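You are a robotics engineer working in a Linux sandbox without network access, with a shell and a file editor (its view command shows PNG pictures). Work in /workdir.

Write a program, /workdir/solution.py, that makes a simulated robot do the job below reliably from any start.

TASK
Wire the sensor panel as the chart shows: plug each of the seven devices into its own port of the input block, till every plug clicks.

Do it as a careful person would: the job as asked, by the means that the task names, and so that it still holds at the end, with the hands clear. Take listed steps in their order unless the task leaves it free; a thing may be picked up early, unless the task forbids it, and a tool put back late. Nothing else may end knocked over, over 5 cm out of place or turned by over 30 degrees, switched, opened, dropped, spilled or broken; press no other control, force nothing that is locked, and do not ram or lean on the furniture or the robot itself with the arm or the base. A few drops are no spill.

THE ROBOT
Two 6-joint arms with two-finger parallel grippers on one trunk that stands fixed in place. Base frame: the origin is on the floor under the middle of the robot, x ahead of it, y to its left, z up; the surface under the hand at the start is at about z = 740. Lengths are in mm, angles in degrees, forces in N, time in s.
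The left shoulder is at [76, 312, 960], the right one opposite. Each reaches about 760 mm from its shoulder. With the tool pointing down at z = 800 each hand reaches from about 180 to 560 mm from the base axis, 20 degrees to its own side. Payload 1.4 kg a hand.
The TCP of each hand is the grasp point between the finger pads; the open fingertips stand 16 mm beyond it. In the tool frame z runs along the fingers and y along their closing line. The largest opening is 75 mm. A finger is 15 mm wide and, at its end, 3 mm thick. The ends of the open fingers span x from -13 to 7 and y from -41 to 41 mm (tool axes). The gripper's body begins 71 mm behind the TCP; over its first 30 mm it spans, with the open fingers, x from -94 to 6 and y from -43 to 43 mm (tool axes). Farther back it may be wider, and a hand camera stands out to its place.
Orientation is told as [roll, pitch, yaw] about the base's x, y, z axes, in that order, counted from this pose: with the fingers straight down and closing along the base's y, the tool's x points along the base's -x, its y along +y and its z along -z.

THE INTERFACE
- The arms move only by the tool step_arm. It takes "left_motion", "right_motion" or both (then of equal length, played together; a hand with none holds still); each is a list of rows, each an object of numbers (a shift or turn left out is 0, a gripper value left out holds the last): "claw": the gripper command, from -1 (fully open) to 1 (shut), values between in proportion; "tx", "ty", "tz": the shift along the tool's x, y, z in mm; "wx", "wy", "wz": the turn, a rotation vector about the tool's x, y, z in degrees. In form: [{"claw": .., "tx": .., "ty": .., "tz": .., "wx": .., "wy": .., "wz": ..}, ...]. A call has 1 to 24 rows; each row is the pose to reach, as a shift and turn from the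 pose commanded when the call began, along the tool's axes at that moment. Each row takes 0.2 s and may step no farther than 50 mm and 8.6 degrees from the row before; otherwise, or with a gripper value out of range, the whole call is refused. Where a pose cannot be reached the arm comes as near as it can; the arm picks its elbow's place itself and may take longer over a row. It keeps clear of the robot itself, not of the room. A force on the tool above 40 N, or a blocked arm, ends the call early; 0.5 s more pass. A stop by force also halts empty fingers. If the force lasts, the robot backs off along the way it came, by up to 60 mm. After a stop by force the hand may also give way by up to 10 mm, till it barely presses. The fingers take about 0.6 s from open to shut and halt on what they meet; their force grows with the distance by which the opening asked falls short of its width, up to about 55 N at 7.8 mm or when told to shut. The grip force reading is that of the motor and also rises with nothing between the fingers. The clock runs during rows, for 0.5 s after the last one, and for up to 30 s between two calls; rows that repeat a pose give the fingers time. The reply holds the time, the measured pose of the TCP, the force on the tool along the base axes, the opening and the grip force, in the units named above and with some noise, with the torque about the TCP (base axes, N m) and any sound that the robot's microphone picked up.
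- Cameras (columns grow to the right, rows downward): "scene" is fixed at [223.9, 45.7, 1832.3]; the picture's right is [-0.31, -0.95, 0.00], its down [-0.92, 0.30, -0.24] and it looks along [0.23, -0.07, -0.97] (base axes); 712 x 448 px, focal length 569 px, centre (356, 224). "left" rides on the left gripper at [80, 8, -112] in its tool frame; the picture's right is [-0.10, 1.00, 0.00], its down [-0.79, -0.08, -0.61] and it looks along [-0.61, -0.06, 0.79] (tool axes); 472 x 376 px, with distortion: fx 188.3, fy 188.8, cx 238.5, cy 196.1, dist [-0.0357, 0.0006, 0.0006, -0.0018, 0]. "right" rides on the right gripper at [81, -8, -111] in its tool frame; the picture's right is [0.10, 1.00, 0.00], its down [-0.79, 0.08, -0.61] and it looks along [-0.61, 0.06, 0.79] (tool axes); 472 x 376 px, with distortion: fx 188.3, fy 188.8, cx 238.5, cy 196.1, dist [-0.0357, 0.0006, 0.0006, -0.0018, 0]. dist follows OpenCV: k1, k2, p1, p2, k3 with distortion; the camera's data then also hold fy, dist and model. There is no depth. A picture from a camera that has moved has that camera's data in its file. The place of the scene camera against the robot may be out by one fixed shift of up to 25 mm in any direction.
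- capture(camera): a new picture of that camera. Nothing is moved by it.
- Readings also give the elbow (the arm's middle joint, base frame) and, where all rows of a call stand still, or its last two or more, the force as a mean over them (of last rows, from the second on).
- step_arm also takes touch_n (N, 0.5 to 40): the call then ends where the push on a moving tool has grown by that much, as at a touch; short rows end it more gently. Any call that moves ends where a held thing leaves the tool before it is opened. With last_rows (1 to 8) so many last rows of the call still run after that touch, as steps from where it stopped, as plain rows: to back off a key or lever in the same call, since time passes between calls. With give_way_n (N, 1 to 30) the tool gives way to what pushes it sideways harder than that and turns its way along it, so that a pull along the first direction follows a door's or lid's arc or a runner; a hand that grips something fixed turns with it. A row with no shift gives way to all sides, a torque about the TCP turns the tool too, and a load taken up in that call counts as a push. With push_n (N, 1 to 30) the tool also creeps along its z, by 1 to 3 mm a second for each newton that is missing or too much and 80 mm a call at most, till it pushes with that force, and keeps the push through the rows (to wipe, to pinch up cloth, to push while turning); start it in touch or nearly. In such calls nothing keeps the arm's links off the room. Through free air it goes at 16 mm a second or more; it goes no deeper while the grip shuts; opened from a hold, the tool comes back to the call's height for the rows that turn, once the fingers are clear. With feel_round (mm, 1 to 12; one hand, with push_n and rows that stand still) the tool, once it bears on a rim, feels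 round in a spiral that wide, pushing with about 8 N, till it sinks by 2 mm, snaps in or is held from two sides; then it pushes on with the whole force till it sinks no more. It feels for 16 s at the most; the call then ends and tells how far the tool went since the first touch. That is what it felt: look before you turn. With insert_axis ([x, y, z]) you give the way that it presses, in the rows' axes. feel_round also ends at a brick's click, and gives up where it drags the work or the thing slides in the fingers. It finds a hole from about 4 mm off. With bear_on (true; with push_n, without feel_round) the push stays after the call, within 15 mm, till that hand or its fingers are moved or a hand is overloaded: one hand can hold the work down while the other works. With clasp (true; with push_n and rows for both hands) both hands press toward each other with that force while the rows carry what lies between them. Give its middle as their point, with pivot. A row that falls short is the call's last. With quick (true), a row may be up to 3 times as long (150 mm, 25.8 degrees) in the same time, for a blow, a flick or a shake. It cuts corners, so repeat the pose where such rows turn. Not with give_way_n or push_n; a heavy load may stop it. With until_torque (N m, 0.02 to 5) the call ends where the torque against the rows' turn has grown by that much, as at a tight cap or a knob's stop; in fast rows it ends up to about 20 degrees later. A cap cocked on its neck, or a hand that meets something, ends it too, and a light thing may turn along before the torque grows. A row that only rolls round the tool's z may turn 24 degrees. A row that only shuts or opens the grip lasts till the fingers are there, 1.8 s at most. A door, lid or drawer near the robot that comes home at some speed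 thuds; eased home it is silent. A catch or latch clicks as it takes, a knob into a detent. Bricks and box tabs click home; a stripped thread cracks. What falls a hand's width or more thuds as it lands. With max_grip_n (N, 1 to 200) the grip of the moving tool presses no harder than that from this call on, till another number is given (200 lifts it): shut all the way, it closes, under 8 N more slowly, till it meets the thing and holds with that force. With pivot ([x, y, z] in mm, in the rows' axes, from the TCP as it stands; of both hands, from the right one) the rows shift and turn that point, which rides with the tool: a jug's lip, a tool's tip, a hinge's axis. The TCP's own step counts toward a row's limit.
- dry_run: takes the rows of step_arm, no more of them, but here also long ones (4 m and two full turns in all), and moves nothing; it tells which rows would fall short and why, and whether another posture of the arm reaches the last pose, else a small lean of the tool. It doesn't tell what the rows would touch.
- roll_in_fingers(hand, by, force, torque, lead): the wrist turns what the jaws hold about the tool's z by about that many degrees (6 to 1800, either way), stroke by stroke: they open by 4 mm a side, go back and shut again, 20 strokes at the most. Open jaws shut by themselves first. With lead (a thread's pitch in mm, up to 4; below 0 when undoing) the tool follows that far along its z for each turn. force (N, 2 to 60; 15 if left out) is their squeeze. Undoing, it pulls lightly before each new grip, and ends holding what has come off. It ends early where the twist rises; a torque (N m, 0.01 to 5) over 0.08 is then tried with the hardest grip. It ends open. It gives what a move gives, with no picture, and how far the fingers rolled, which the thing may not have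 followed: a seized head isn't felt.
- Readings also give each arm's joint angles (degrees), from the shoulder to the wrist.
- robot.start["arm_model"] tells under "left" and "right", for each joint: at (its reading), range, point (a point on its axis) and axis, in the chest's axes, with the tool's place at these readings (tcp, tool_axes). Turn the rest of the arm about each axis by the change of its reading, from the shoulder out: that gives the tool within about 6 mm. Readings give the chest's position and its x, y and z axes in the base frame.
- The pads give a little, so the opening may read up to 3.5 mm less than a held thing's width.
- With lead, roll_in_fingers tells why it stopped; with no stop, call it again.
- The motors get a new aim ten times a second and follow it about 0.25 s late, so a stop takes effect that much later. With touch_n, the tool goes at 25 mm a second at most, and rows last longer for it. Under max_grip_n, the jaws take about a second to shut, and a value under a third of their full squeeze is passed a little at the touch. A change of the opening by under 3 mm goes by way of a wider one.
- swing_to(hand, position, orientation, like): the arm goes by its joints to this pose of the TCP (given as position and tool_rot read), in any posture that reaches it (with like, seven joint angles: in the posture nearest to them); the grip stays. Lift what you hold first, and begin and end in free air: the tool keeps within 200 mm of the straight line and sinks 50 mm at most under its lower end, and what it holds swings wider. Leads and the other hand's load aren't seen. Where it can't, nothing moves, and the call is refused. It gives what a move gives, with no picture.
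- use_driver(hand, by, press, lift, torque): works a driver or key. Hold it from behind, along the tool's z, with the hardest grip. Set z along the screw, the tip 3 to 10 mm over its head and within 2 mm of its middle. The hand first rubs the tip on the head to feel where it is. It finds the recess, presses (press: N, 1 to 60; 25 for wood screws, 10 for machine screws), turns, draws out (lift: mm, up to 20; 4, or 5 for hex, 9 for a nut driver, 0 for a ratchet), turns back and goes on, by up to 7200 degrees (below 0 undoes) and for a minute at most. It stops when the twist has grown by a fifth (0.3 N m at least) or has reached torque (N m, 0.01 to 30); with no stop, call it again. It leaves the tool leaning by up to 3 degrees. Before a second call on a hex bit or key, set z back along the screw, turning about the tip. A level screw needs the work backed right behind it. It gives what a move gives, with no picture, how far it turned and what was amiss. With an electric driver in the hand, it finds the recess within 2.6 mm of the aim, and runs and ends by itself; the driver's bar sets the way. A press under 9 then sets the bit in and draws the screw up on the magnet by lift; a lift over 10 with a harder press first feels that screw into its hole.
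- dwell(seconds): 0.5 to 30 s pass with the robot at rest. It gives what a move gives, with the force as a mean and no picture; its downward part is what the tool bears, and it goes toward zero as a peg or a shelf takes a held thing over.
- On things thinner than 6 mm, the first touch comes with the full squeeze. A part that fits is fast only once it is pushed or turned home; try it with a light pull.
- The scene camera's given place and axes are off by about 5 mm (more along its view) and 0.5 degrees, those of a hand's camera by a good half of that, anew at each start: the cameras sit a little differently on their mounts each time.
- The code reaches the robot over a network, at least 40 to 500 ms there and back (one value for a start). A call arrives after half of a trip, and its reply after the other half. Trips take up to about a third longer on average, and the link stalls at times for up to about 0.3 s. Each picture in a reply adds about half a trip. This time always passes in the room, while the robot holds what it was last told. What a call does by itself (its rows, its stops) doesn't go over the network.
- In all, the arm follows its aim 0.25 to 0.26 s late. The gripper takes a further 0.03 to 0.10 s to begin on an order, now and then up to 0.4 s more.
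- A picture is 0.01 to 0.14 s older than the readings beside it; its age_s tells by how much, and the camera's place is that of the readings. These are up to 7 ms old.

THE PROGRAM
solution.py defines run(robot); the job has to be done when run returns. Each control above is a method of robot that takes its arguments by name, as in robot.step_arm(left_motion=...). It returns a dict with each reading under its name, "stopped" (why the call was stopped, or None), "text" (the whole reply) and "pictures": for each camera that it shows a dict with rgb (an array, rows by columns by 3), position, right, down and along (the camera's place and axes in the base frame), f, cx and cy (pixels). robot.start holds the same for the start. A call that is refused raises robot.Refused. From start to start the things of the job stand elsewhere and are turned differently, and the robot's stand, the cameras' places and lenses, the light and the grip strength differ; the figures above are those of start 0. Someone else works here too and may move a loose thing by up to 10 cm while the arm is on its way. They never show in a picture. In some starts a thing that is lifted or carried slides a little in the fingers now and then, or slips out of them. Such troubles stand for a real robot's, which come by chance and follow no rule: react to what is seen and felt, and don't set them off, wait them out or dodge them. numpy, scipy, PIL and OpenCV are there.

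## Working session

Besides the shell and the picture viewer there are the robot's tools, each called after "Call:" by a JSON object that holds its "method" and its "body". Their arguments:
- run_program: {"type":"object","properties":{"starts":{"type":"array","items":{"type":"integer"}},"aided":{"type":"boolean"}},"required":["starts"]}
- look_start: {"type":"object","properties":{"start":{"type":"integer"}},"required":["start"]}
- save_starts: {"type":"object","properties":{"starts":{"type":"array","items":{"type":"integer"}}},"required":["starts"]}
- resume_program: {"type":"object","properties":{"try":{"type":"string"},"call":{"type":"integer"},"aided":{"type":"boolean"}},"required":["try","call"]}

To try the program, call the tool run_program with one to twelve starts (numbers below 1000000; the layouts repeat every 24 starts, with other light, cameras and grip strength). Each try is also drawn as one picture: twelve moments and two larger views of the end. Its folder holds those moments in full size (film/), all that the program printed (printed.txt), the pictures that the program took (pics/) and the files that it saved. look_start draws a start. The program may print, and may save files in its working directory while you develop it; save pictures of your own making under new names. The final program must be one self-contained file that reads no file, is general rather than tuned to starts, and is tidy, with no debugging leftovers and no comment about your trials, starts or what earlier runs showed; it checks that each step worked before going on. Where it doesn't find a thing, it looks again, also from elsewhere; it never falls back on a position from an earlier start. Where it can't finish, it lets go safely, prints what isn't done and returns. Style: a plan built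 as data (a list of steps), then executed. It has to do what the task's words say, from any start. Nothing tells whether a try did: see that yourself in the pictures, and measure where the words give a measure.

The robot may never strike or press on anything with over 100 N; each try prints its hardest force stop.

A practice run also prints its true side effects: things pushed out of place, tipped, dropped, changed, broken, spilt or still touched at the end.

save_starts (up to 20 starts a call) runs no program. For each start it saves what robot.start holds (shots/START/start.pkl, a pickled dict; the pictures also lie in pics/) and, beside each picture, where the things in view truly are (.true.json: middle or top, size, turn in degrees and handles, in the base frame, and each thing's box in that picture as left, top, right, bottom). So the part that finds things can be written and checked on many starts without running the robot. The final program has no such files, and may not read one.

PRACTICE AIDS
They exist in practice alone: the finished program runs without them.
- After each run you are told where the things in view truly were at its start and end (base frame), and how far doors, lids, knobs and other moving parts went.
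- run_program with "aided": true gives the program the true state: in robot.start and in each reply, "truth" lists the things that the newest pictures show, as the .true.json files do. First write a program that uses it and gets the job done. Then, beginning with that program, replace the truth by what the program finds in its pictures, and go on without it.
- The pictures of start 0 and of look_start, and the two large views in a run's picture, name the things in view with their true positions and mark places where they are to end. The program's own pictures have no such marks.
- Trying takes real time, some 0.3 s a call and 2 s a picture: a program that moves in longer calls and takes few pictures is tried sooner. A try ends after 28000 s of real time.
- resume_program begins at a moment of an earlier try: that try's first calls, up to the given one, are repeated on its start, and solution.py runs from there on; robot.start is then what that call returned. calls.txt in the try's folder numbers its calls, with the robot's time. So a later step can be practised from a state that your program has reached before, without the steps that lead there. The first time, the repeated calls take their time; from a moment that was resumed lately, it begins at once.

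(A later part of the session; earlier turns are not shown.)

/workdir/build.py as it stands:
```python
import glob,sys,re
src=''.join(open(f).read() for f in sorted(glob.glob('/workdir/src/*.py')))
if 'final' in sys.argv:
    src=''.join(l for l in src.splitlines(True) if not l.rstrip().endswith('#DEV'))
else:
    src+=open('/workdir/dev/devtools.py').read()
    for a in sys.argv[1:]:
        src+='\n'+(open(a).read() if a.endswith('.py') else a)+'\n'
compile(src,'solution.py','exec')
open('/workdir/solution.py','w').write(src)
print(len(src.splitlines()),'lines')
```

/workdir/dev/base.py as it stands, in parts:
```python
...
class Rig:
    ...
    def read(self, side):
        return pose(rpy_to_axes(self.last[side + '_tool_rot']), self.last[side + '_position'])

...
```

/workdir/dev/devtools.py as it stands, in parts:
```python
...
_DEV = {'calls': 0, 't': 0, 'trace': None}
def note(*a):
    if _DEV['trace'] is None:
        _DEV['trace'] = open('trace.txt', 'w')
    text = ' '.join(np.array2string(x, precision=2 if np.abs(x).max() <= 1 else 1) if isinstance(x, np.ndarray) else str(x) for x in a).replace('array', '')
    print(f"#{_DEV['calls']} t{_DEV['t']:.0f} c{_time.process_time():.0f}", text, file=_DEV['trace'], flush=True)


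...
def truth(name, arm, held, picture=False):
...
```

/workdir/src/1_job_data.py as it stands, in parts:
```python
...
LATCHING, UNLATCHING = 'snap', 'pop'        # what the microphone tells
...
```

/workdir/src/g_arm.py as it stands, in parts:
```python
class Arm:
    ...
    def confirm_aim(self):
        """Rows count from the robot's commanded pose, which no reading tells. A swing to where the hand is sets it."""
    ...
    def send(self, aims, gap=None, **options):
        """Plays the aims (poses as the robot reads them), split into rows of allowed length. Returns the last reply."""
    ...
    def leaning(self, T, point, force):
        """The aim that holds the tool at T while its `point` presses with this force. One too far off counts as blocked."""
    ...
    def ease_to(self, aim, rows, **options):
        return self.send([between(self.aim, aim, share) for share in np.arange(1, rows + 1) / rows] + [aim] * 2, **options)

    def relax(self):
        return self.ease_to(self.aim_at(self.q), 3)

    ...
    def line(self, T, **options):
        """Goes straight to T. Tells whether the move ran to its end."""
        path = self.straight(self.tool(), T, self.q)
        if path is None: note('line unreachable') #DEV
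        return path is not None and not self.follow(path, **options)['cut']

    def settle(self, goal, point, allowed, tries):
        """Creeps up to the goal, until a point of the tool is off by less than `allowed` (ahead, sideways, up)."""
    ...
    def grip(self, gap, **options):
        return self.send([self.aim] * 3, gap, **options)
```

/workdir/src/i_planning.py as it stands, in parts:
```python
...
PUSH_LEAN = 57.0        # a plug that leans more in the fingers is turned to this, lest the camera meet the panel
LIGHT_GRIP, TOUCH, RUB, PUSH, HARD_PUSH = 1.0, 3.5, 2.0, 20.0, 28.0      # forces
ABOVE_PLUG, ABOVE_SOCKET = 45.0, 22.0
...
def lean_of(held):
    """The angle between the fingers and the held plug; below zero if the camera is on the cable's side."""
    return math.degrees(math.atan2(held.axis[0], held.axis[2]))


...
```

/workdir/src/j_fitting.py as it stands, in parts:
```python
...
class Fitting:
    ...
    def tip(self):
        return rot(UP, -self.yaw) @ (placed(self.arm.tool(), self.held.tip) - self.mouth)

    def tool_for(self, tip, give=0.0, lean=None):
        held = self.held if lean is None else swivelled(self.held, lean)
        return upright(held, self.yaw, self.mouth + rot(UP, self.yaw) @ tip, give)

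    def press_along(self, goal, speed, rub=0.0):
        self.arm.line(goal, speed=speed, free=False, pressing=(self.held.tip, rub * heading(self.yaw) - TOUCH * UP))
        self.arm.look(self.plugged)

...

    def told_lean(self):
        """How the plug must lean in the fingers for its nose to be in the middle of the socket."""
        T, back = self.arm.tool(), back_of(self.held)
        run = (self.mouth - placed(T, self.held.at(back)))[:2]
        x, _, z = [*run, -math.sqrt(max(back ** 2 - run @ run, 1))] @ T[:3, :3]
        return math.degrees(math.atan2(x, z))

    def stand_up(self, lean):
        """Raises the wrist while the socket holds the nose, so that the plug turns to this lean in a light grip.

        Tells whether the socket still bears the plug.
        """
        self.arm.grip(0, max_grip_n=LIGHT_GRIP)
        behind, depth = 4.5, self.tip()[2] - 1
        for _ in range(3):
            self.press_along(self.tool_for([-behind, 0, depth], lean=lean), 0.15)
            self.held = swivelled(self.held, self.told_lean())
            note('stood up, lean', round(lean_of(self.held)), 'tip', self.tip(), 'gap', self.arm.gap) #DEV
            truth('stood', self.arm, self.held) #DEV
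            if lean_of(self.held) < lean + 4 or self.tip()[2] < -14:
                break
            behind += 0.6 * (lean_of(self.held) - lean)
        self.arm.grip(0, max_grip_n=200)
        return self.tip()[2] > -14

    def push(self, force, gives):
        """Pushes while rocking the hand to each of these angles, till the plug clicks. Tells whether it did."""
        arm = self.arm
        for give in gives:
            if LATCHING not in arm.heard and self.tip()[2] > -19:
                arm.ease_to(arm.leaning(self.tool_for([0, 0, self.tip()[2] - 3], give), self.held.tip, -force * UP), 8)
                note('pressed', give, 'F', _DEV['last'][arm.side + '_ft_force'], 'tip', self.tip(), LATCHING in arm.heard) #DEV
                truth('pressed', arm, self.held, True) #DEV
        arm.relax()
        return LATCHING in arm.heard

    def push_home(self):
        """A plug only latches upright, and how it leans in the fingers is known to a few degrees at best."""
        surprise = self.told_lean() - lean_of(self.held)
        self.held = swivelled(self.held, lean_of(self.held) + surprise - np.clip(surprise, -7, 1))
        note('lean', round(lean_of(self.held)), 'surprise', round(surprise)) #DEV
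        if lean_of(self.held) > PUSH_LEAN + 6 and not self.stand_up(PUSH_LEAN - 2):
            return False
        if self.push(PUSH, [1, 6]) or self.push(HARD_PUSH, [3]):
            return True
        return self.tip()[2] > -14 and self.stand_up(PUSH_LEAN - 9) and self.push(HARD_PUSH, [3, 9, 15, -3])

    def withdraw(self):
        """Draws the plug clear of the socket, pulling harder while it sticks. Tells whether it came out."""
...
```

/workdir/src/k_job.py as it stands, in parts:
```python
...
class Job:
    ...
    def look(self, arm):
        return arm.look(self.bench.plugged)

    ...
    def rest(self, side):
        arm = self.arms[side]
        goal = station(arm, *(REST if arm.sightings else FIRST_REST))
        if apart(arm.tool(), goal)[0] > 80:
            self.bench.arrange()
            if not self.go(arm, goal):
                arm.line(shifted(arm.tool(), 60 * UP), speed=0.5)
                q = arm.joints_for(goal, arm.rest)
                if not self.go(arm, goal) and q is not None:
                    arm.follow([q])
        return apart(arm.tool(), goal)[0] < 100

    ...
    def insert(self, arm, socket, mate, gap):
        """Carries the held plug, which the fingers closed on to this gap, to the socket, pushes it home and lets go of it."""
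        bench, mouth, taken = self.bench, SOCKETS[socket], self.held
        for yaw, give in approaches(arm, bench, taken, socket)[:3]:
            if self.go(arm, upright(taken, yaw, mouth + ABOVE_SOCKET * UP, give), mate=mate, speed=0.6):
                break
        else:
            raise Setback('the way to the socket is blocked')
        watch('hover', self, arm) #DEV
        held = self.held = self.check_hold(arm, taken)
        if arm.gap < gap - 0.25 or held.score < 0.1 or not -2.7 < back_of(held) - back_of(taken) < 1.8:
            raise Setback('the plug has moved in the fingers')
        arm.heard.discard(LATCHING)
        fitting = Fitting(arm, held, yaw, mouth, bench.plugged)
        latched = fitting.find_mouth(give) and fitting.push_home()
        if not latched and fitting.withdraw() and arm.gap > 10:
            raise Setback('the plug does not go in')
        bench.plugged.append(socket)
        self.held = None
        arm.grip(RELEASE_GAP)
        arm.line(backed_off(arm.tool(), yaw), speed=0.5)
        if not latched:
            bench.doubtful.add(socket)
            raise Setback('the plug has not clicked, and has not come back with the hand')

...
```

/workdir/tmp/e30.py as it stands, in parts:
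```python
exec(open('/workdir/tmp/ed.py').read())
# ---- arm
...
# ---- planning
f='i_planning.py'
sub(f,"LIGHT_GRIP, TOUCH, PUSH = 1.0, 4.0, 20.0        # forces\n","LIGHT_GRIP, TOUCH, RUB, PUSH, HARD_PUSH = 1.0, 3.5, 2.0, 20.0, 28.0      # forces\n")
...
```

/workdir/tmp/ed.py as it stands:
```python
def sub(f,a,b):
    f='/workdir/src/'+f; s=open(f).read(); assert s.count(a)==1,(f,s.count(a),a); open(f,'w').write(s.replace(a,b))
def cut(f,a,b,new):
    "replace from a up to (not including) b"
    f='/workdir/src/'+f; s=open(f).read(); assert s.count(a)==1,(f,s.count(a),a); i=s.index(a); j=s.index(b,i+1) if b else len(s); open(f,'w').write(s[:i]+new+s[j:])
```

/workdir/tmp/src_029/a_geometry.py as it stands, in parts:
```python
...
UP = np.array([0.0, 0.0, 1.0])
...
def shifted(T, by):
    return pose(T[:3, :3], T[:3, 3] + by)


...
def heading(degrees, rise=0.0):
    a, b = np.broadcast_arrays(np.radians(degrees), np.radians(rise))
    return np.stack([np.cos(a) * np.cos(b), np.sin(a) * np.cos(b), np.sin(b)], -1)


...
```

```bash
cd /workdir && cp -r src tmp/src_030 && cat > tmp/e31.py <<'EOF'
exec(open('/workdir/tmp/ed.py').read())
f='j_fitting.py'
cut(f,"        arm = self.arm\n        for behind, aside in","    def told_lean",'''        arm, drift = self.arm, 0.0
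        for behind, aside in ((7, 0), (5, 0), (8, 1.2), (4, -1.2)):
            above = self.tool_for([-behind, aside, 6], give)
            arm.line(above, speed=0.3)
            arm.look(self.plugged)
            arm.settle(above, self.held.tip, [2.5, 1.0, 2.5], 2)
            note('before', 'yaw', self.yaw, 'give', give, 'tip', self.tip()) #DEV
            truth('before', arm, self.held) #DEV
            arm.line(shifted(above, -8 * UP), speed=0.08, free=False)
            rim = self.tip()[2]
            self.press_along(self.tool_for([6, aside - drift, rim - 0.7], give), 0.015, RUB)
            ahead, sideways, height = self.tip()
            note('lowered tip', self.tip(), 'rim', rim.round(1)) #DEV
            truth('lowered', arm, self.held) #DEV
            if -5 < ahead < 5.5 and abs(sideways) < 4 and -10.5 < height < min(rim - 2.3, -1.5) and (ahead > -2 or self.is_caught(give)):
                return True
            drift = float(np.clip(drift + 0.8 * (sideways - aside), -5, 5))
            self.withdraw()
        return False

    def is_caught(self, give):
        """A nose that has dropped beside the socket, not into it, can be drawn back freely."""
        before = self.tip()
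        self.press_along(self.tool_for(before - [9, 0, 0.7], give), 0.04, -RUB)
        note('back test', before, self.tip()) #DEV
        if self.tip()[0] < before[0] - 5:
            return False
        self.press_along(self.tool_for(before - [0, 0, 0.7], give), 0.1)
        return True

''')
sub(f,'''        self.arm.grip(0, max_grip_n=LIGHT_GRIP)
''','''        if not self.arm.aim_is_sure:
            self.arm.confirm_aim()
        self.arm.grip(0, max_grip_n=LIGHT_GRIP)
''')
sub(f,"if lean_of(self.held) < lean + 4 or self.tip()[2] < -14:","if lean_of(self.held) < lean + 4 or not self.is_borne():")
sub(f,'''        return self.tip()[2] > -14

    def push(''','''        return self.is_borne()

    def push(''')
sub(f,'''    def stand_up(self, lean):''','''    def is_borne(self):
        """Whether the plug is still between the pads, and its nose no deeper than the socket."""
        return self.arm.gap > 10 and self.tip()[2] > -14

    def stand_up(self, lean):''')
cut(f,"    def push(self, force, gives):","    def push_home",'''    def push(self, force, gives):
        """Pushes with the hand rocked to each of these angles, and wiggles, till the plug clicks. Tells whether it did."""
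        arm = self.arm
        for give, wiggling in itertools.product(gives, (False, True)):
            if LATCHING not in arm.heard and arm.gap > 10 and self.tip()[2] > -19:
                goal = self.tool_for([0, 0, self.tip()[2] - 3], give)
                aim = arm.leaning(goal, self.held.tip, -force * UP)
                if wiggling:
                    sides = [WIGGLE * min(step / 3, 1) * heading(self.yaw + 30 * step) for step in range(1, 16)]
                    arm.send([arm.leaning(goal, self.held.tip, side - force * UP) for side in sides] + [aim] * 2)
                else:
                    arm.ease_to(aim, 8)
                note('pressed', give, wiggling, 'F', _DEV['last'][arm.side + '_ft_force'], 'tip', self.tip(), LATCHING in arm.heard) #DEV
                truth('pressed', arm, self.held, True) #DEV
        arm.relax()
        return LATCHING in arm.heard

''')
sub(f,'''        if self.push(PUSH, [1, 6]) or self.push(HARD_PUSH, [3]):
            return True
        return self.tip()[2] > -14 and self.stand_up(PUSH_LEAN - 9) and self.push(HARD_PUSH, [3, 9, 15, -3])''','''        return self.push(PUSH, [1, 6]) or self.is_borne() and self.stand_up(PUSH_LEAN - 9) and self.push(HARD_PUSH, [3, 9, 15, -3])''')
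sub('i_planning.py',"LIGHT_GRIP, TOUCH, RUB, PUSH, HARD_PUSH = 1.0, 3.5, 2.0, 20.0, 28.0","LIGHT_GRIP, TOUCH, RUB, WIGGLE, PUSH, HARD_PUSH = 1.0, 3.5, 2.0, 4.0, 20.0, 28.0")
sub('k_job.py',"arm.gap < gap - 0.25","arm.gap < gap - 0.35")
EOF
cat tmp/ed.py; python3 tmp/e31.py && sed -n 15,125p src/j_fitting.py; cat src/a_geometry.py
```

```text
def sub(f,a,b):
    f='/workdir/src/'+f; s=open(f).read(); assert s.count(a)==1,(f,s.count(a),a); open(f,'w').write(s.replace(a,b))
def cut(f,a,b,new):
    "replace from a up to (not including) b"
    f='/workdir/src/'+f; s=open(f).read(); assert s.count(a)==1,(f,s.count(a),a); i=s.index(a); j=s.index(b,i+1) if b else len(s); open(f,'w').write(s[:i]+new+s[j:])
        held = self.held if lean is None else swivelled(self.held, lean)
        return upright(held, self.yaw, self.mouth + rot(UP, self.yaw) @ tip, give)

    def press_along(self, goal, speed, rub=0.0):
        self.arm.line(goal, speed=speed, free=False, pressing=(self.held.tip, rub * heading(self.yaw) - TOUCH * UP))
        self.arm.look(self.plugged)

    def find_mouth(self, give):
        """The camera can't tell well how far ahead the plug is. So its nose is set on the near rim and slid on till it drops in."""
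        arm, drift = self.arm, 0.0
        for behind, aside in ((7, 0), (5, 0), (8, 1.2), (4, -1.2)):
            above = self.tool_for([-behind, aside, 6], give)
            arm.line(above, speed=0.3)
            arm.look(self.plugged)
            arm.settle(above, self.held.tip, [2.5, 1.0, 2.5], 2)
            note('before', 'yaw', self.yaw, 'give', give, 'tip', self.tip()) #DEV
            truth('before', arm, self.held) #DEV
            arm.line(shifted(above, -8 * UP), speed=0.08, free=False)
            rim = self.tip()[2]
            self.press_along(self.tool_for([6, aside - drift, rim - 0.7], give), 0.015, RUB)
            ahead, sideways, height = self.tip()
            note('lowered tip', self.tip(), 'rim', rim.round(1)) #DEV
            truth('lowered', arm, self.held) #DEV
            if -5 < ahead < 5.5 and abs(sideways) < 4 and -10.5 < height < min(rim - 2.3, -1.5) and (ahead > -2 or self.is_caught(give)):
                return True
            drift = float(np.clip(drift + 0.8 * (sideways - aside), -5, 5))
            self.withdraw()
        return False

    def is_caught(self, give):
        """A nose that has dropped beside the socket, not into it, can be drawn back freely."""
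        before = self.tip()
        self.press_along(self.tool_for(before - [9, 0, 0.7], give), 0.04, -RUB)
        note('back test', before, self.tip()) #DEV
        if self.tip()[0] < before[0] - 5:
            return False
        self.press_along(self.tool_for(before - [0, 0, 0.7], give), 0.1)
        return True

    def told_lean(self):
        """How the plug must lean in the fingers for its nose to be in the middle of the socket."""
        T, back = self.arm.tool(), back_of(self.held)
        run = (self.mouth - placed(T, self.held.at(back)))[:2]
        x, _, z = [*run, -math.sqrt(max(back ** 2 - run @ run, 1))] @ T[:3, :3]
        return math.degrees(math.atan2(x, z))

    def is_borne(self):
        """Whether the plug is still between the pads, and its nose no deeper than the socket."""
        return self.arm.gap > 10 and self.tip()[2] > -14

    def stand_up(self, lean):
        """Raises the wrist while the socket holds the nose, so that the plug turns to this lean in a light grip.

        Tells whether the socket still bears the plug.
        """
        if not self.arm.aim_is_sure:
            self.arm.confirm_aim()
        self.arm.grip(0, max_grip_n=LIGHT_GRIP)
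        behind, depth = 4.5, self.tip()[2] - 1
        for _ in range(3):
            self.press_along(self.tool_for([-behind, 0, depth], lean=lean), 0.15)
            self.held = swivelled(self.held, self.told_lean())
            note('stood up, lean', round(lean_of(self.held)), 'tip', self.tip(), 'gap', self.arm.gap) #DEV
            truth('stood', self.arm, self.held) #DEV
            if lean_of(self.held) < lean + 4 or not self.is_borne():
                break
            behind += 0.6 * (lean_of(self.held) - lean)
        self.arm.grip(0, max_grip_n=200)
        return self.is_borne()

    def push(self, force, gives):
        """Pushes with the hand rocked to each of these angles, and wiggles, till the plug clicks. Tells whether it did."""
        arm = self.arm
        for give, wiggling in itertools.product(gives, (False, True)):
            if LATCHING not in arm.heard and arm.gap > 10 and self.tip()[2] > -19:
                goal = self.tool_for([0, 0, self.tip()[2] - 3], give)
                aim = arm.leaning(goal, self.held.tip, -force * UP)
                if wiggling:
                    sides = [WIGGLE * min(step / 3, 1) * heading(self.yaw + 30 * step) for step in range(1, 16)]
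                    arm.send([arm.leaning(goal, self.held.tip, side - force * UP) for side in sides] + [aim] * 2)
                else:
                    arm.ease_to(aim, 8)
                note('pressed', give, wiggling, 'F', _DEV['last'][arm.side + '_ft_force'], 'tip', self.tip(), LATCHING in arm.heard) #DEV
                truth('pressed', arm, self.held, True) #DEV
        arm.relax()
        return LATCHING in arm.heard

    def push_home(self):
        """A plug only latches upright, and how it leans in the fingers is known to a few degrees at best."""
        surprise = self.told_lean() - lean_of(self.held)
        self.held = swivelled(self.held, lean_of(self.held) + surprise - np.clip(surprise, -7, 1))
        note('lean', round(lean_of(self.held)), 'surprise', round(surprise)) #DEV
        if lean_of(self.held) > PUSH_LEAN + 6 and not self.stand_up(PUSH_LEAN - 2):
            return False
        return self.push(PUSH, [1, 6]) or self.is_borne() and self.stand_up(PUSH_LEAN - 9) and self.push(HARD_PUSH, [3, 9, 15, -3])

    def withdraw(self):
        """Draws the plug clear of the socket, pulling harder while it sticks. Tells whether it came out."""
        arm, heard = self.arm, set(self.arm.heard)
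        for pull in (3, 10, 16, 22, 28):
            arm.ease_to(arm.leaning(self.tool_for([0, 0, self.tip()[2] + 6], 3), self.held.tip, pull * UP), 5)
            note('pulled', pull, self.tip()) #DEV
            if self.tip()[2] > 2:
                break
        clear = self.tip()[2] > 2
        if clear:
            arm.line(self.tool_for([0, 0, ABOVE_SOCKET]), speed=0.3, free=False)
        else:
            arm.relax()
        arm.heard = heard
        return clear


# ---------------------------------------------------------------- geometry

UP = np.array([0.0, 0.0, 1.0])
DOWN_POSE = np.diag([-1.0, 1.0, -1.0])


def unit(v):
    v = np.asarray(v, float)
    return v / (np.linalg.norm(v, axis=-1, keepdims=True) + 1e-12)


def rot(axis, degrees):
    return cv2.Rodrigues(unit(axis) * math.radians(degrees))[0]


def rotvec(R):
    return Rotation.from_matrix(R).as_rotvec()


def pose(R, p):
    T = np.eye(4)
    T[:3, :3], T[:3, 3] = R, p
    return T


def inv(T):
    return pose(T[:3, :3].T, -T[:3, :3].T @ T[:3, 3])


def placed(T, points):
    return np.asarray(points, float) @ T[:3, :3].T + T[:3, 3]


def shifted(T, by):
    return pose(T[:3, :3], T[:3, 3] + by)


def nudged(T, d):
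    """T shifted by d[:3] (mm) and turned about its own origin by d[3:] (radians), in the outer axes."""
    return pose(cv2.Rodrigues(np.asarray(d[3:], float))[0] @ T[:3, :3], T[:3, 3] + d[:3])


def difference(A, B):
    """The nudge that takes A to B."""
    return np.r_[B[:3, 3] - A[:3, 3], rotvec(B[:3, :3] @ A[:3, :3].T)]


def between(A, B, share):
    return nudged(A, share * difference(A, B))


def apart(A, B):
    """Distance (mm) and angle (degrees) between two poses."""
    d = difference(A, B)
    return np.linalg.norm(d[:3]), math.degrees(np.linalg.norm(d[3:]))


def squared_up(columns):
    u, _, vt = np.linalg.svd(np.array(columns, float).T)
    return u @ vt


def tool_axes(yaw, tilt):
    """At yaw 0 the hand's camera is on the robot's side of the fingers; a positive tilt lowers it."""
    return rot(UP, yaw) @ rot([0, 1, 0], -tilt) @ DOWN_POSE


def glide(A, B, most_mm, most_degrees):
    """Poses from just after A to B. Roll, tilt and yaw change evenly, so the wrist never turns round the back."""
    mm = apart(A, B)[0]
    a, b = Rotation.from_matrix([A[:3, :3] @ DOWN_POSE, B[:3, :3] @ DOWN_POSE]).as_euler('xyz', degrees=True)
    count = max(1, math.ceil(max(mm / most_mm, np.linalg.norm(b - a) / most_degrees)))
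    shares = np.arange(1, count + 1)[:, None] / count
    turns = Rotation.from_euler('xyz', a + shares * (b - a), degrees=True).as_matrix() @ DOWN_POSE
    return [pose(R, p) for R, p in zip(turns, A[:3, 3] + shares * (B[:3, 3] - A[:3, 3]))]


def heading(degrees, rise=0.0):
    a, b = np.broadcast_arrays(np.radians(degrees), np.radians(rise))
    return np.stack([np.cos(a) * np.cos(b), np.sin(a) * np.cos(b), np.sin(b)], -1)


def bearing_of(v):
    return math.degrees(math.atan2(v[1], v[0]))


def rise_of(v):
    return math.degrees(math.atan2(v[2], math.hypot(v[0], v[1])))


def grid(*ranges):
    return np.stack(np.meshgrid(*ranges, indexing='ij'), -1).reshape(-1, len(ranges)).astype(float)


def ramp(value, low, high):
    return np.clip((value - low) / (high - low), 0, 1)
```

```bash
cd /workdir && python3 build.py "CALL_LIMIT=1400"
```

```text
1991 lines
```

Call:
{"method": "run_program", "body": {"starts": [24,25,26,27,28,29,30,31,32,33,34,35], "aided": false}}

```text
start 24: the program ran to its end; ended at 2125 s after 900 calls; force stops 1, the hardest at 40 N; side effects: none; picture: runs/031_start24/film.png
truly, at the start (base frame, mm): green lead middle [553.0, 335.0, 745.0]; green plug middle [620.0, 264.0, 748.0], turned 32.0 degrees; green plug middle [583.0, 245.0, 748.0], turned 35.0 degrees; yellow lead middle [538.0, 366.0, 743.0]; yellow plug middle [521.0, 271.0, 748.0], turned -25.0 degrees; yellow plug middle [481.0, 288.0, 748.0], turned -20.0 degrees; yellow lead middle [357.0, 300.0, 743.0]; yellow plug middle [360.0, 204.0, 748.0], turned -9.0 degrees; yellow plug middle [319.0, 212.0, 748.0], turned -9.0 degrees; yellow lead middle [308.0, 400.0, 743.0]; yellow plug middle [344.0, 311.0, 748.0], turned 9.0 degrees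; yellow plug middle [302.0, 304.0, 748.0], turned 12.0 degrees; black lead middle [589.0, -269.0, 743.0]; black plug middle [599.0, -173.0, 748.0], turned 9.0 degrees; black plug middle [557.0, -178.0, 748.0], turned 9.0 degrees; yellow lead middle [491.0, -307.0, 743.0]
truly, at the end (base frame, mm): green lead middle [548.0, 127.0, 805.0]; green plug middle [547.0, 56.0, 792.0], turned -54.0 degrees; green plug middle [547.0, 163.0, 792.0], turned 177.0 degrees; yellow lead middle [470.0, 129.0, 826.0]; yellow plug middle [499.0, 162.0, 792.0], turned -12.0 degrees; yellow plug middle [451.0, 56.0, 792.0], turned 129.0 degrees; yellow lead middle [412.0, 114.0, 811.0]; yellow plug middle [403.0, 56.0, 791.0], turned -53.0 degrees; yellow plug middle [403.0, 163.0, 792.0], turned 113.0 degrees; yellow lead middle [482.0, 162.0, 829.0]; yellow plug middle [447.0, 133.0, 774.0], turned -59.0 degrees; yellow plug middle [452.0, 162.0, 792.0], turned -164.0 degrees; black lead middle [540.0, -58.0, 809.0]; black plug middle [548.0, 13.0, 792.0], turned -123.0 degrees; black plug middle [547.0, -93.0, 792.0], turned 42.0 degrees; yellow lead middle [441.0, -20.0, 834.0]

start 25: the program ran to its end; ended at 1252 s after 582 calls; force stops 0; side effects: none; picture: runs/031_start25/film.png
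truly, at the start (base frame, mm): green lead middle [622.0, 382.0, 748.0]; green plug middle [630.0, 297.0, 748.0], turned -158.0 degrees; green plug middle [605.0, 287.0, 748.0], turned 160.0 degrees; yellow lead middle [504.0, 354.0, 743.0]; yellow plug middle [514.0, 257.0, 748.0], turned -1.0 degrees; yellow plug middle [473.0, 264.0, 748.0], turned -6.0 degrees; yellow lead middle [303.0, 200.0, 760.0]; yellow plug middle [343.0, 131.0, 748.0], turned 20.0 degrees; yellow plug middle [303.0, 119.0, 748.0], turned 20.0 degrees; yellow lead middle [358.0, 319.0, 743.0]; yellow plug middle [367.0, 223.0, 748.0], turned -5.0 degrees; yellow plug middle [325.0, 228.0, 748.0], turned -5.0 degrees; black lead middle [590.0, -404.0, 743.0]; black plug middle [608.0, -309.0, 748.0], turned 4.0 degrees; black plug middle [566.0, -310.0, 748.0], turned 4.0 degrees; yellow lead middle [488.0, -337.0, 743.0]
truly, at the end (base frame, mm): green lead middle [583.0, 63.0, 842.0]; green plug middle [548.0, 6.0, 792.0], turned -39.0 degrees; green plug middle [547.0, 113.0, 792.0], turned -4.0 degrees; yellow lead middle [506.0, 59.0, 816.0]; yellow plug middle [451.0, 113.0, 792.0], turned -171.0 degrees; yellow plug middle [499.0, 6.0, 792.0], turned 136.0 degrees; yellow lead middle [438.0, 62.0, 844.0]; yellow plug middle [403.0, 113.0, 792.0], turned -167.0 degrees; yellow plug middle [402.0, 7.0, 792.0], turned -168.0 degrees; yellow lead middle [496.0, 72.0, 837.0]; yellow plug middle [499.0, 113.0, 792.0], turned 137.0 degrees; yellow plug middle [451.0, 6.0, 792.0], turned 126.0 degrees; black lead middle [549.0, -110.0, 809.0]; black plug middle [547.0, -37.0, 792.0], turned -68.0 degrees; black plug middle [546.0, -143.0, 792.0], turned 41.0 degrees; yellow lead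 middle [491.0, -67.0, 812.0]

start 26: the program ran to its end; ended at 1996 s after 782 calls; force stops 0; side effects: sp plug vacuum a on the floor; sp plug vacuum b on the floor; picture: runs/031_start26/film.png
truly, at the start (base frame, mm): green lead middle [563.0, 294.0, 744.0]; green plug middle [618.0, 213.0, 748.0], turned 23.0 degrees; green plug middle [577.0, 200.0, 748.0], turned 21.0 degrees; yellow lead middle [505.0, 322.0, 745.0]; yellow plug middle [531.0, 229.0, 748.0], turned 7.0 degrees; yellow plug middle [489.0, 228.0, 748.0], turned 5.0 degrees; yellow lead middle [311.0, 211.0, 743.0]; yellow plug middle [339.0, 119.0, 748.0], turned 6.0 degrees; yellow plug middle [297.0, 116.0, 748.0], turned 6.0 degrees; yellow lead middle [371.0, 297.0, 743.0]; yellow plug middle [425.0, 217.0, 748.0], turned 23.0 degrees; yellow plug middle [385.0, 202.0, 748.0], turned 23.0 degrees; black lead middle [640.0, -349.0, 743.0]; black plug middle [631.0, -253.0, 748.0], turned 20.0 degrees; black plug middle [591.0, -266.0, 748.0], turned 20.0 degrees; yellow lead middle [491.0, -376.0, 743.0]
truly, at the end (base frame, mm): green lead middle [587.0, 62.0, 839.0]; green plug middle [547.0, 113.0, 792.0], turned 176.0 degrees; green plug middle [548.0, 5.0, 792.0], turned 144.0 degrees; yellow lead middle [404.0, 46.0, 809.0]; yellow plug middle [403.0, 6.0, 792.0], turned -118.0 degrees; yellow plug middle [403.0, 113.0, 792.0], turned 13.0 degrees; yellow lead middle [490.0, 49.0, 801.0]; yellow plug middle [451.0, 112.0, 792.0], turned -172.0 degrees; yellow plug middle [500.0, 6.0, 792.0], turned 127.0 degrees; yellow lead middle [516.0, 54.0, 816.0]; yellow plug middle [451.0, 6.0, 792.0], turned -53.0 degrees; yellow plug middle [499.0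, 114.0, 792.0], turned 124.0 degrees; black lead middle [548.0, -109.0, 807.0]; black plug middle [547.0, -37.0, 792.0], turned -59.0 degrees; black plug middle [547.0, -143.0, 792.0], turned 51.0 degrees; yellow lead middle [508.0, -94.0, 827.0]
Not done: NEST to port 6

start 27: the program ran to its end; ended at 1583 s after 718 calls; force stops 0; side effects: none; picture: runs/031_start27/film.png
truly, at the start (base frame, mm): green lead middle [605.0, 287.0, 743.0]; green plug middle [603.0, 190.0, 748.0], turned -12.0 degrees; green plug middle [562.0, 201.0, 748.0], turned -12.0 degrees; yellow lead middle [487.0, 368.0, 743.0]; yellow plug middle [522.0, 278.0, 748.0], turned 11.0 degrees; yellow plug middle [481.0, 271.0, 748.0], turned 11.0 degrees; yellow lead middle [362.0, 233.0, 743.0]; yellow plug middle [359.0, 151.0, 748.0], turned 9.0 degrees; yellow plug middle [318.0, 145.0, 748.0], turned 10.0 degrees; yellow lead middle [312.0, 374.0, 743.0]; yellow plug middle [353.0, 286.0, 748.0], turned 14.0 degrees; yellow plug middle [312.0, 277.0, 748.0], turned 14.0 degrees; black lead middle [617.0, -352.0, 743.0]; black plug middle [617.0, -256.0, 748.0], turned 15.0 degrees; black plug middle [576.0, -265.0, 748.0], turned 15.0 degrees; yellow lead middle [491.0, -357.0, 743.0]
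truly, at the end (base frame, mm): green lead middle [553.0, 81.0, 815.0]; green plug middle [548.0, 6.0, 792.0], turned 7.0 degrees; green plug middle [547.0, 113.0, 792.0], turned -173.0 degrees; yellow lead middle [509.0, 59.0, 829.0]; yellow plug middle [451.0, 113.0, 792.0], turned -169.0 degrees; yellow plug middle [499.0, 6.0, 792.0], turned 133.0 degrees; yellow lead middle [403.0, 26.0, 811.0]; yellow plug middle [403.0, 6.0, 792.0], turned 126.0 degrees; yellow plug middle [403.0, 113.0, 792.0], turned 172.0 degrees; yellow lead middle [505.0, 45.0, 848.0]; yellow plug middle [499.0, 113.0, 792.0], turned 137.0 degrees; yellow plug middle [451.0, 6.0, 792.0], turned 127.0 degrees; black lead middle [550.0, -111.0, 816.0]; black plug middle [547.0, -36.0, 792.0], turned -122.0 degrees; black plug middle [546.0, -143.0, 792.0], turned 42.0 degrees; yellow lead middle [503.0, -85.0, 812.0]

start 28: the program ran to its end; ended at 2078 s after 952 calls; force stops 0; side effects: none; picture: runs/031_start28/film.png
truly, at the start (base frame, mm): green lead middle [522.0, 220.0, 743.0]; green plug middle [575.0, 139.0, 748.0], turned 23.0 degrees; green plug middle [535.0, 124.0, 748.0], turned 23.0 degrees; yellow lead middle [450.0, 239.0, 743.0]; yellow plug middle [477.0, 147.0, 748.0], turned 6.0 degrees; yellow plug middle [435.0, 144.0, 748.0], turned 6.0 degrees; yellow lead middle [360.0, 206.0, 743.0]; yellow plug middle [380.0, 111.0, 748.0], turned 1.0 degrees; yellow plug middle [338.0, 112.0, 748.0], turned 1.0 degrees; yellow lead middle [253.0, 223.0, 743.0]; yellow plug middle [271.0, 128.0, 748.0], turned 0.0 degrees; yellow plug middle [229.0, 129.0, 748.0], turned 0.0 degrees; black lead middle [575.0, -422.0, 743.0]; black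 plug middle [550.0, -329.0, 748.0], turned 30.0 degrees; black plug middle [513.0, -348.0, 748.0], turned 30.0 degrees; yellow lead middle [441.0, -457.0, 743.0]
truly, at the end (base frame, mm): green lead middle [538.0, -45.0, 841.0]; green plug middle [498.0, 13.0, 792.0], turned -176.0 degrees; green plug middle [498.0, -95.0, 792.0], turned 146.0 degrees; yellow lead middle [458.0, -43.0, 815.0]; yellow plug middle [401.0, 13.0, 792.0], turned -170.0 degrees; yellow plug middle [450.0, -94.0, 792.0], turned 133.0 degrees; yellow lead middle [430.0, -19.0, 833.0]; yellow plug middle [402.0, -94.0, 792.0], turned 15.0 degrees; yellow plug middle [449.0, 13.0, 792.0], turned 137.0 degrees; yellow lead middle [390.0, -46.0, 840.0]; yellow plug middle [353.0, 13.0, 792.0], turned 171.0 degrees; yellow plug middle [354.0, -95.0, 792.0], turned 104.0 degrees; black lead middle [541.0, -174.0, 842.0]; black plug middle [496.0, -136.0, 792.0], turned 3.0 degrees; black plug middle [497.0, -243.0, 792.0], turned 107.0 degrees; yellow lead middle [410.0, -216.0, 835.0]

start 29: the program ran to its end; ended at 1776 s after 818 calls; force stops 1, the hardest at 40 N; side effects: none; picture: runs/031_start29/film.png
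truly, at the start (base frame, mm): green lead middle [621.0, 361.0, 743.0]; green plug middle [631.0, 265.0, 748.0], turned -4.0 degrees; green plug middle [590.0, 269.0, 748.0], turned -4.0 degrees; yellow lead middle [476.0, 293.0, 743.0]; yellow plug middle [514.0, 204.0, 748.0], turned 13.0 degrees; yellow plug middle [473.0, 197.0, 748.0], turned 13.0 degrees; yellow lead middle [407.0, 327.0, 743.0]; yellow plug middle [428.0, 233.0, 748.0], turned 2.0 degrees; yellow plug middle [386.0, 233.0, 748.0], turned 2.0 degrees; yellow lead middle [345.0, 191.0, 743.0]; yellow plug middle [352.0, 95.0, 748.0], turned -6.0 degrees; yellow plug middle [310.0, 101.0, 748.0], turned -6.0 degrees; black lead middle [543.0, -357.0, 744.0]; black plug middle [610.0, -290.0, 748.0], turned -31.0 degrees; black plug middle [576.0, -265.0, 748.0], turned -29.0 degrees; yellow lead middle [490.0, -357.0, 745.0]
truly, at the end (base frame, mm): green lead middle [583.0, 53.0, 805.0]; green plug middle [548.0, 6.0, 792.0], turned -58.0 degrees; green plug middle [548.0, 112.0, 792.0], turned 166.0 degrees; yellow lead middle [482.0, 76.0, 831.0]; yellow plug middle [499.0, 113.0, 792.0], turned 137.0 degrees; yellow plug middle [451.0, 6.0, 792.0], turned 72.0 degrees; yellow lead middle [493.0, 67.0, 837.0]; yellow plug middle [451.0, 113.0, 792.0], turned 165.0 degrees; yellow plug middle [500.0, 6.0, 792.0], turned 47.0 degrees; yellow lead middle [442.0, 49.0, 846.0]; yellow plug middle [403.0, 113.0, 792.0], turned 10.0 degrees; yellow plug middle [403.0, 6.0, 792.0], turned 59.0 degrees; black lead middle [588.0, -86.0, 839.0]; black plug middle [547.0, -143.0, 792.0], turned 50.0 degrees; black plug middle [548.0, -36.0, 792.0], turned 125.0 degrees; yellow lead middle [484.0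, -71.0, 819.0]

start 30: the program ran to its end; ended at 2015 s after 841 calls; force stops 0; side effects: none; picture: runs/031_start30/film.png
truly, at the start (base frame, mm): green lead middle [565.0, 366.0, 743.0]; green plug middle [614.0, 283.0, 748.0], turned 20.0 degrees; green plug middle [574.0, 270.0, 748.0], turned 20.0 degrees; yellow lead middle [492.0, 335.0, 743.0]; yellow plug middle [511.0, 240.0, 748.0], turned 1.0 degrees; yellow plug middle [469.0, 241.0, 748.0], turned 1.0 degrees; yellow lead middle [403.0, 326.0, 743.0]; yellow plug middle [428.0, 233.0, 748.0], turned 5.0 degrees; yellow plug middle [386.0, 231.0, 748.0], turned 5.0 degrees; yellow lead middle [301.0, 280.0, 743.0]; yellow plug middle [335.0, 190.0, 748.0], turned 11.0 degrees; yellow plug middle [294.0, 184.0, 748.0], turned 11.0 degrees; black lead middle [602.0, -372.0, 743.0]; black plug middle [645.0, -285.0, 748.0], turned -12.0 degrees; black plug middle [604.0, -275.0, 748.0], turned -12.0 degrees; yellow lead middle [484.0, -330.0, 743.0]
truly, at the end (base frame, mm): green lead middle [547.0, 69.0, 804.0]; green plug middle [547.0, 113.0, 792.0], turned -169.0 degrees; green plug middle [547.0, 6.0, 792.0], turned 53.0 degrees; yellow lead middle [505.0, 53.0, 839.0]; yellow plug middle [499.0, 113.0, 792.0], turned 138.0 degrees; yellow plug middle [451.0, 6.0, 792.0], turned 129.0 degrees; yellow lead middle [441.0, 55.0, 824.0]; yellow plug middle [403.0, 6.0, 792.0], turned -33.0 degrees; yellow plug middle [403.0, 113.0, 792.0], turned -169.0 degrees; yellow lead middle [478.0, 30.0, 810.0]; yellow plug middle [450.0, 113.0, 792.0], turned -170.0 degrees; yellow plug middle [499.0, 6.0, 792.0], turned 148.0 degrees; black lead middle [545.0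, -108.0, 807.0]; black plug middle [548.0, -36.0, 792.0], turned -99.0 degrees; black plug middle [547.0, -143.0, 792.0], turned 41.0 degrees; yellow lead middle [509.0, -93.0, 827.0]

start 31: the program ran to its end; ended at 1259 s after 625 calls; force stops 0; side effects: none; picture: runs/031_start31/film.png
truly, at the start (base frame, mm): green lead middle [586.0, 391.0, 743.0]; green plug middle [627.0, 304.0, 748.0], turned 17.0 degrees; green plug middle [587.0, 293.0, 748.0], turned 13.0 degrees; yellow lead middle [518.0, 362.0, 743.0]; yellow plug middle [539.0, 267.0, 748.0], turned 3.0 degrees; yellow plug middle [497.0, 268.0, 748.0], turned 1.0 degrees; yellow lead middle [416.0, 406.0, 743.0]; yellow plug middle [433.0, 311.0, 748.0], turned 0.0 degrees; yellow plug middle [391.0, 313.0, 748.0], turned 0.0 degrees; yellow lead middle [293.0, 322.0, 743.0]; yellow plug middle [323.0, 230.0, 748.0], turned 7.0 degrees; yellow plug middle [281.0, 226.0, 748.0], turned 7.0 degrees; black lead middle [559.0, -253.0, 743.0]; black plug middle [628.0, -185.0, 748.0], turned -31.0 degrees; black plug middle [592.0, -163.0, 748.0], turned -31.0 degrees; yellow lead middle [491.0, -334.0, 743.0]
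truly, at the end (base frame, mm): green lead middle [551.0, 128.0, 811.0]; green plug middle [547.0, 56.0, 792.0], turned -66.0 degrees; green plug middle [547.0, 163.0, 792.0], turned -180.0 degrees; yellow lead middle [439.0, 89.0, 822.0]; yellow plug middle [450.0, 163.0, 792.0], turned -172.0 degrees; yellow plug middle [499.0, 56.0, 792.0], turned 77.0 degrees; yellow lead middle [508.0, 94.0, 845.0]; yellow plug middle [499.0, 163.0, 792.0], turned 137.0 degrees; yellow plug middle [452.0, 56.0, 792.0], turned 128.0 degrees; yellow lead middle [441.0, 106.0, 844.0]; yellow plug middle [403.0, 163.0, 792.0], turned -171.0 degrees; yellow plug middle [403.0, 56.0, 792.0], turned 127.0 degrees; black lead middle [587.0, -36.0, 843.0]; black plug middle [548.0, -93.0, 792.0], turned 37.0 degrees; black plug middle [547.0, 14.0, 792.0], turned 102.0 degrees; yellow lead middle [510.0, -42.0, 825.0]

start 32: the program ran to its end; ended at 1480 s after 608 calls; force stops 1, the hardest at 40 N; side effects: none; picture: runs/031_start32/film.png
truly, at the start (base frame, mm): green lead middle [623.0, 395.0, 743.0]; green plug middle [638.0, 300.0, 748.0], turned -1.0 degrees; green plug middle [596.0, 303.0, 748.0], turned -1.0 degrees; yellow lead middle [545.0, 370.0, 743.0]; yellow plug middle [541.0, 274.0, 748.0], turned -13.0 degrees; yellow plug middle [500.0, 284.0, 748.0], turned -13.0 degrees; yellow lead middle [306.0, 270.0, 743.0]; yellow plug middle [353.0, 185.0, 748.0], turned 18.0 degrees; yellow plug middle [313.0, 173.0, 748.0], turned 18.0 degrees; yellow lead middle [292.0, 384.0, 743.0]; yellow plug middle [348.0, 304.0, 748.0], turned 24.0 degrees; yellow plug middle [309.0, 289.0, 748.0], turned 21.0 degrees; black lead middle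 [689.0, -315.0, 743.0]; black plug middle [668.0, -221.0, 748.0], turned 27.0 degrees; black plug middle [630.0, -238.0, 748.0], turned 27.0 degrees; yellow lead middle [491.0, -307.0, 743.0]
truly, at the end (base frame, mm): green lead middle [550.0, 130.0, 814.0]; green plug middle [548.0, 56.0, 792.0], turned -14.0 degrees; green plug middle [548.0, 163.0, 792.0], turned -172.0 degrees; yellow lead middle [506.0, 119.0, 829.0]; yellow plug middle [451.0, 163.0, 792.0], turned -169.0 degrees; yellow plug middle [499.0, 56.0, 792.0], turned 142.0 degrees; yellow lead middle [475.0, 135.0, 826.0]; yellow plug middle [499.0, 163.0, 792.0], turned 146.0 degrees; yellow plug middle [452.0, 56.0, 792.0], turned 129.0 degrees; yellow lead middle [439.0, 108.0, 837.0]; yellow plug middle [403.0, 56.0, 792.0], turned -53.0 degrees; yellow plug middle [403.0, 163.0, 792.0], turned 15.0 degrees; black lead middle [587.0, -38.0, 844.0]; black plug middle [547.0, -93.0, 792.0], turned 50.0 degrees; black plug middle [548.0, 14.0, 792.0], turned 126.0 degrees; yellow lead middle [505.0, -37.0, 813.0]

start 33: the program ran to its end; ended at 1420 s after 730 calls; force stops 1, the hardest at 40 N; side effects: none; picture: runs/031_start33/film.png
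truly, at the start (base frame, mm): green lead middle [595.0, 346.0, 743.0]; green plug middle [611.0, 251.0, 748.0], turned -1.0 degrees; green plug middle [570.0, 254.0, 748.0], turned -1.0 degrees; yellow lead middle [507.0, 307.0, 743.0]; yellow plug middle [516.0, 211.0, 748.0], turned -5.0 degrees; yellow plug middle [474.0, 216.0, 748.0], turned -5.0 degrees; yellow lead middle [348.0, 233.0, 743.0]; yellow plug middle [343.0, 148.0, 748.0], turned 5.0 degrees; yellow plug middle [301.0, 146.0, 748.0], turned 5.0 degrees; yellow lead middle [337.0, 379.0, 743.0]; yellow plug middle [339.0, 283.0, 748.0], turned -9.0 degrees; yellow plug middle [298.0, 291.0, 748.0], turned -9.0 degrees; black lead middle [555.0, -333.0, 744.0]; black plug middle [618.0, -261.0, 748.0], turned -28.0 degrees; black plug middle [582.0, -240.0, 748.0], turned -25.0 degrees; yellow lead middle [493.0, -357.0, 745.0]
truly, at the end (base frame, mm): green lead middle [547.0, 79.0, 814.0]; green plug middle [548.0, 6.0, 792.0], turned 8.0 degrees; green plug middle [547.0, 113.0, 792.0], turned 175.0 degrees; yellow lead middle [501.0, 50.0, 808.0]; yellow plug middle [451.0, 113.0, 792.0], turned -170.0 degrees; yellow plug middle [499.0, 6.0, 792.0], turned 127.0 degrees; yellow lead middle [462.0, 75.0, 817.0]; yellow plug middle [499.0, 113.0, 792.0], turned 141.0 degrees; yellow plug middle [451.0, 6.0, 791.0], turned 69.0 degrees; yellow lead middle [441.0, 55.0, 835.0]; yellow plug middle [402.0, 113.0, 792.0], turned -170.0 degrees; yellow plug middle [403.0, 7.0, 792.0], turned 137.0 degrees; black lead middle [549.0, -111.0, 814.0]; black plug middle [548.0, -36.0, 792.0], turned -123.0 degrees; black plug middle [547.0, -144.0, 792.0], turned 54.0 degrees; yellow lead middle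 [503.0, -92.0, 812.0]

start 34: the program ran to its end; ended at 1800 s after 711 calls; force stops 0; side effects: none; picture: runs/031_start34/film.png
truly, at the start (base frame, mm): green lead middle [682.0, 439.0, 743.0]; green plug middle [663.0, 344.0, 748.0], turned -21.0 degrees; green plug middle [625.0, 361.0, 748.0], turned -21.0 degrees; yellow lead middle [494.0, 401.0, 743.0]; yellow plug middle [512.0, 306.0, 748.0], turned 0.0 degrees; yellow plug middle [470.0, 308.0, 748.0], turned 0.0 degrees; yellow lead middle [410.0, 440.0, 743.0]; yellow plug middle [428.0, 346.0, 748.0], turned 0.0 degrees; yellow plug middle [386.0, 347.0, 748.0], turned 0.0 degrees; yellow lead middle [347.0, 344.0, 743.0]; yellow plug middle [349.0, 248.0, 748.0], turned -9.0 degrees; yellow plug middle [308.0, 256.0, 748.0], turned -9.0 degrees; black lead middle [602.0, -257.0, 743.0]; black plug middle [599.0, -160.0, 748.0], turned 16.0 degrees; black plug middle [558.0, -170.0, 748.0], turned 16.0 degrees; yellow lead middle [491.0, -257.0, 743.0]
truly, at the end (base frame, mm): green lead middle [586.0, 156.0, 842.0]; green plug middle [547.0, 213.0, 792.0], turned -178.0 degrees; green plug middle [547.0, 106.0, 792.0], turned 121.0 degrees; yellow lead middle [504.0, 246.0, 802.0]; yellow plug middle [451.0, 213.0, 792.0], turned -155.0 degrees; yellow plug middle [462.0, 289.0, 754.0], turned 165.0 degrees; yellow lead middle [494.0, 173.0, 837.0]; yellow plug middle [499.0, 213.0, 792.0], turned 136.0 degrees; yellow plug middle [451.0, 106.0, 792.0], turned 129.0 degrees; yellow lead middle [385.0, 131.0, 816.0]; yellow plug middle [403.0, 106.0, 792.0], turned -55.0 degrees; yellow plug middle [402.0, 213.0, 792.0], turned -170.0 degrees; black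 lead middle [545.0, -6.0, 806.0]; black plug middle [547.0, 64.0, 792.0], turned -65.0 degrees; black plug middle [547.0, -43.0, 792.0], turned 43.0 degrees; yellow lead middle [478.0, 38.0, 809.0]

start 35: the program ran to its end; ended at 1497 s after 658 calls; force stops 1, the hardest at 40 N; side effects: none; picture: runs/031_start35/film.png
truly, at the start (base frame, mm): green lead middle [604.0, 364.0, 743.0]; green plug middle [630.0, 271.0, 748.0], turned 5.0 degrees; green plug middle [588.0, 269.0, 748.0], turned 5.0 degrees; yellow lead middle [525.0, 294.0, 743.0]; yellow plug middle [515.0, 198.0, 748.0], turned -17.0 degrees; yellow plug middle [475.0, 212.0, 748.0], turned -17.0 degrees; yellow lead middle [407.0, 327.0, 743.0]; yellow plug middle [428.0, 233.0, 748.0], turned 2.0 degrees; yellow plug middle [386.0, 233.0, 748.0], turned 2.0 degrees; yellow lead middle [296.0, 271.0, 743.0]; yellow plug middle [339.0, 184.0, 748.0], turned 16.0 degrees; yellow plug middle [298.0, 174.0, 748.0], turned 16.0 degrees; black lead middle [576.0, -399.0, 743.0]; black plug middle [616.0, -312.0, 748.0], turned -10.0 degrees; black plug middle [575.0, -303.0, 748.0], turned -10.0 degrees; yellow lead middle [491.0, -357.0, 743.0]
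truly, at the end (base frame, mm): green lead middle [547.0, 79.0, 812.0]; green plug middle [548.0, 6.0, 792.0], turned -14.0 degrees; green plug middle [547.0, 113.0, 792.0], turned -175.0 degrees; yellow lead middle [476.0, 29.0, 810.0]; yellow plug middle [451.0, 113.0, 792.0], turned -168.0 degrees; yellow plug middle [499.0, 6.0, 792.0], turned 132.0 degrees; yellow lead middle [503.0, 64.0, 837.0]; yellow plug middle [499.0, 113.0, 792.0], turned 136.0 degrees; yellow plug middle [451.0, 6.0, 792.0], turned 128.0 degrees; yellow lead middle [442.0, 56.0, 838.0]; yellow plug middle [403.0, 113.0, 792.0], turned -170.0 degrees; yellow plug middle [403.0, 6.0, 792.0], turned 138.0 degrees; black lead middle [586.0, -86.0, 836.0]; black plug middle [547.0, -143.0, 792.0], turned 42.0 degrees; black plug middle [547.0, -36.0, 792.0], turned 102.0 degrees; yellow lead middle [494.0, -66.0, 811.0]
```

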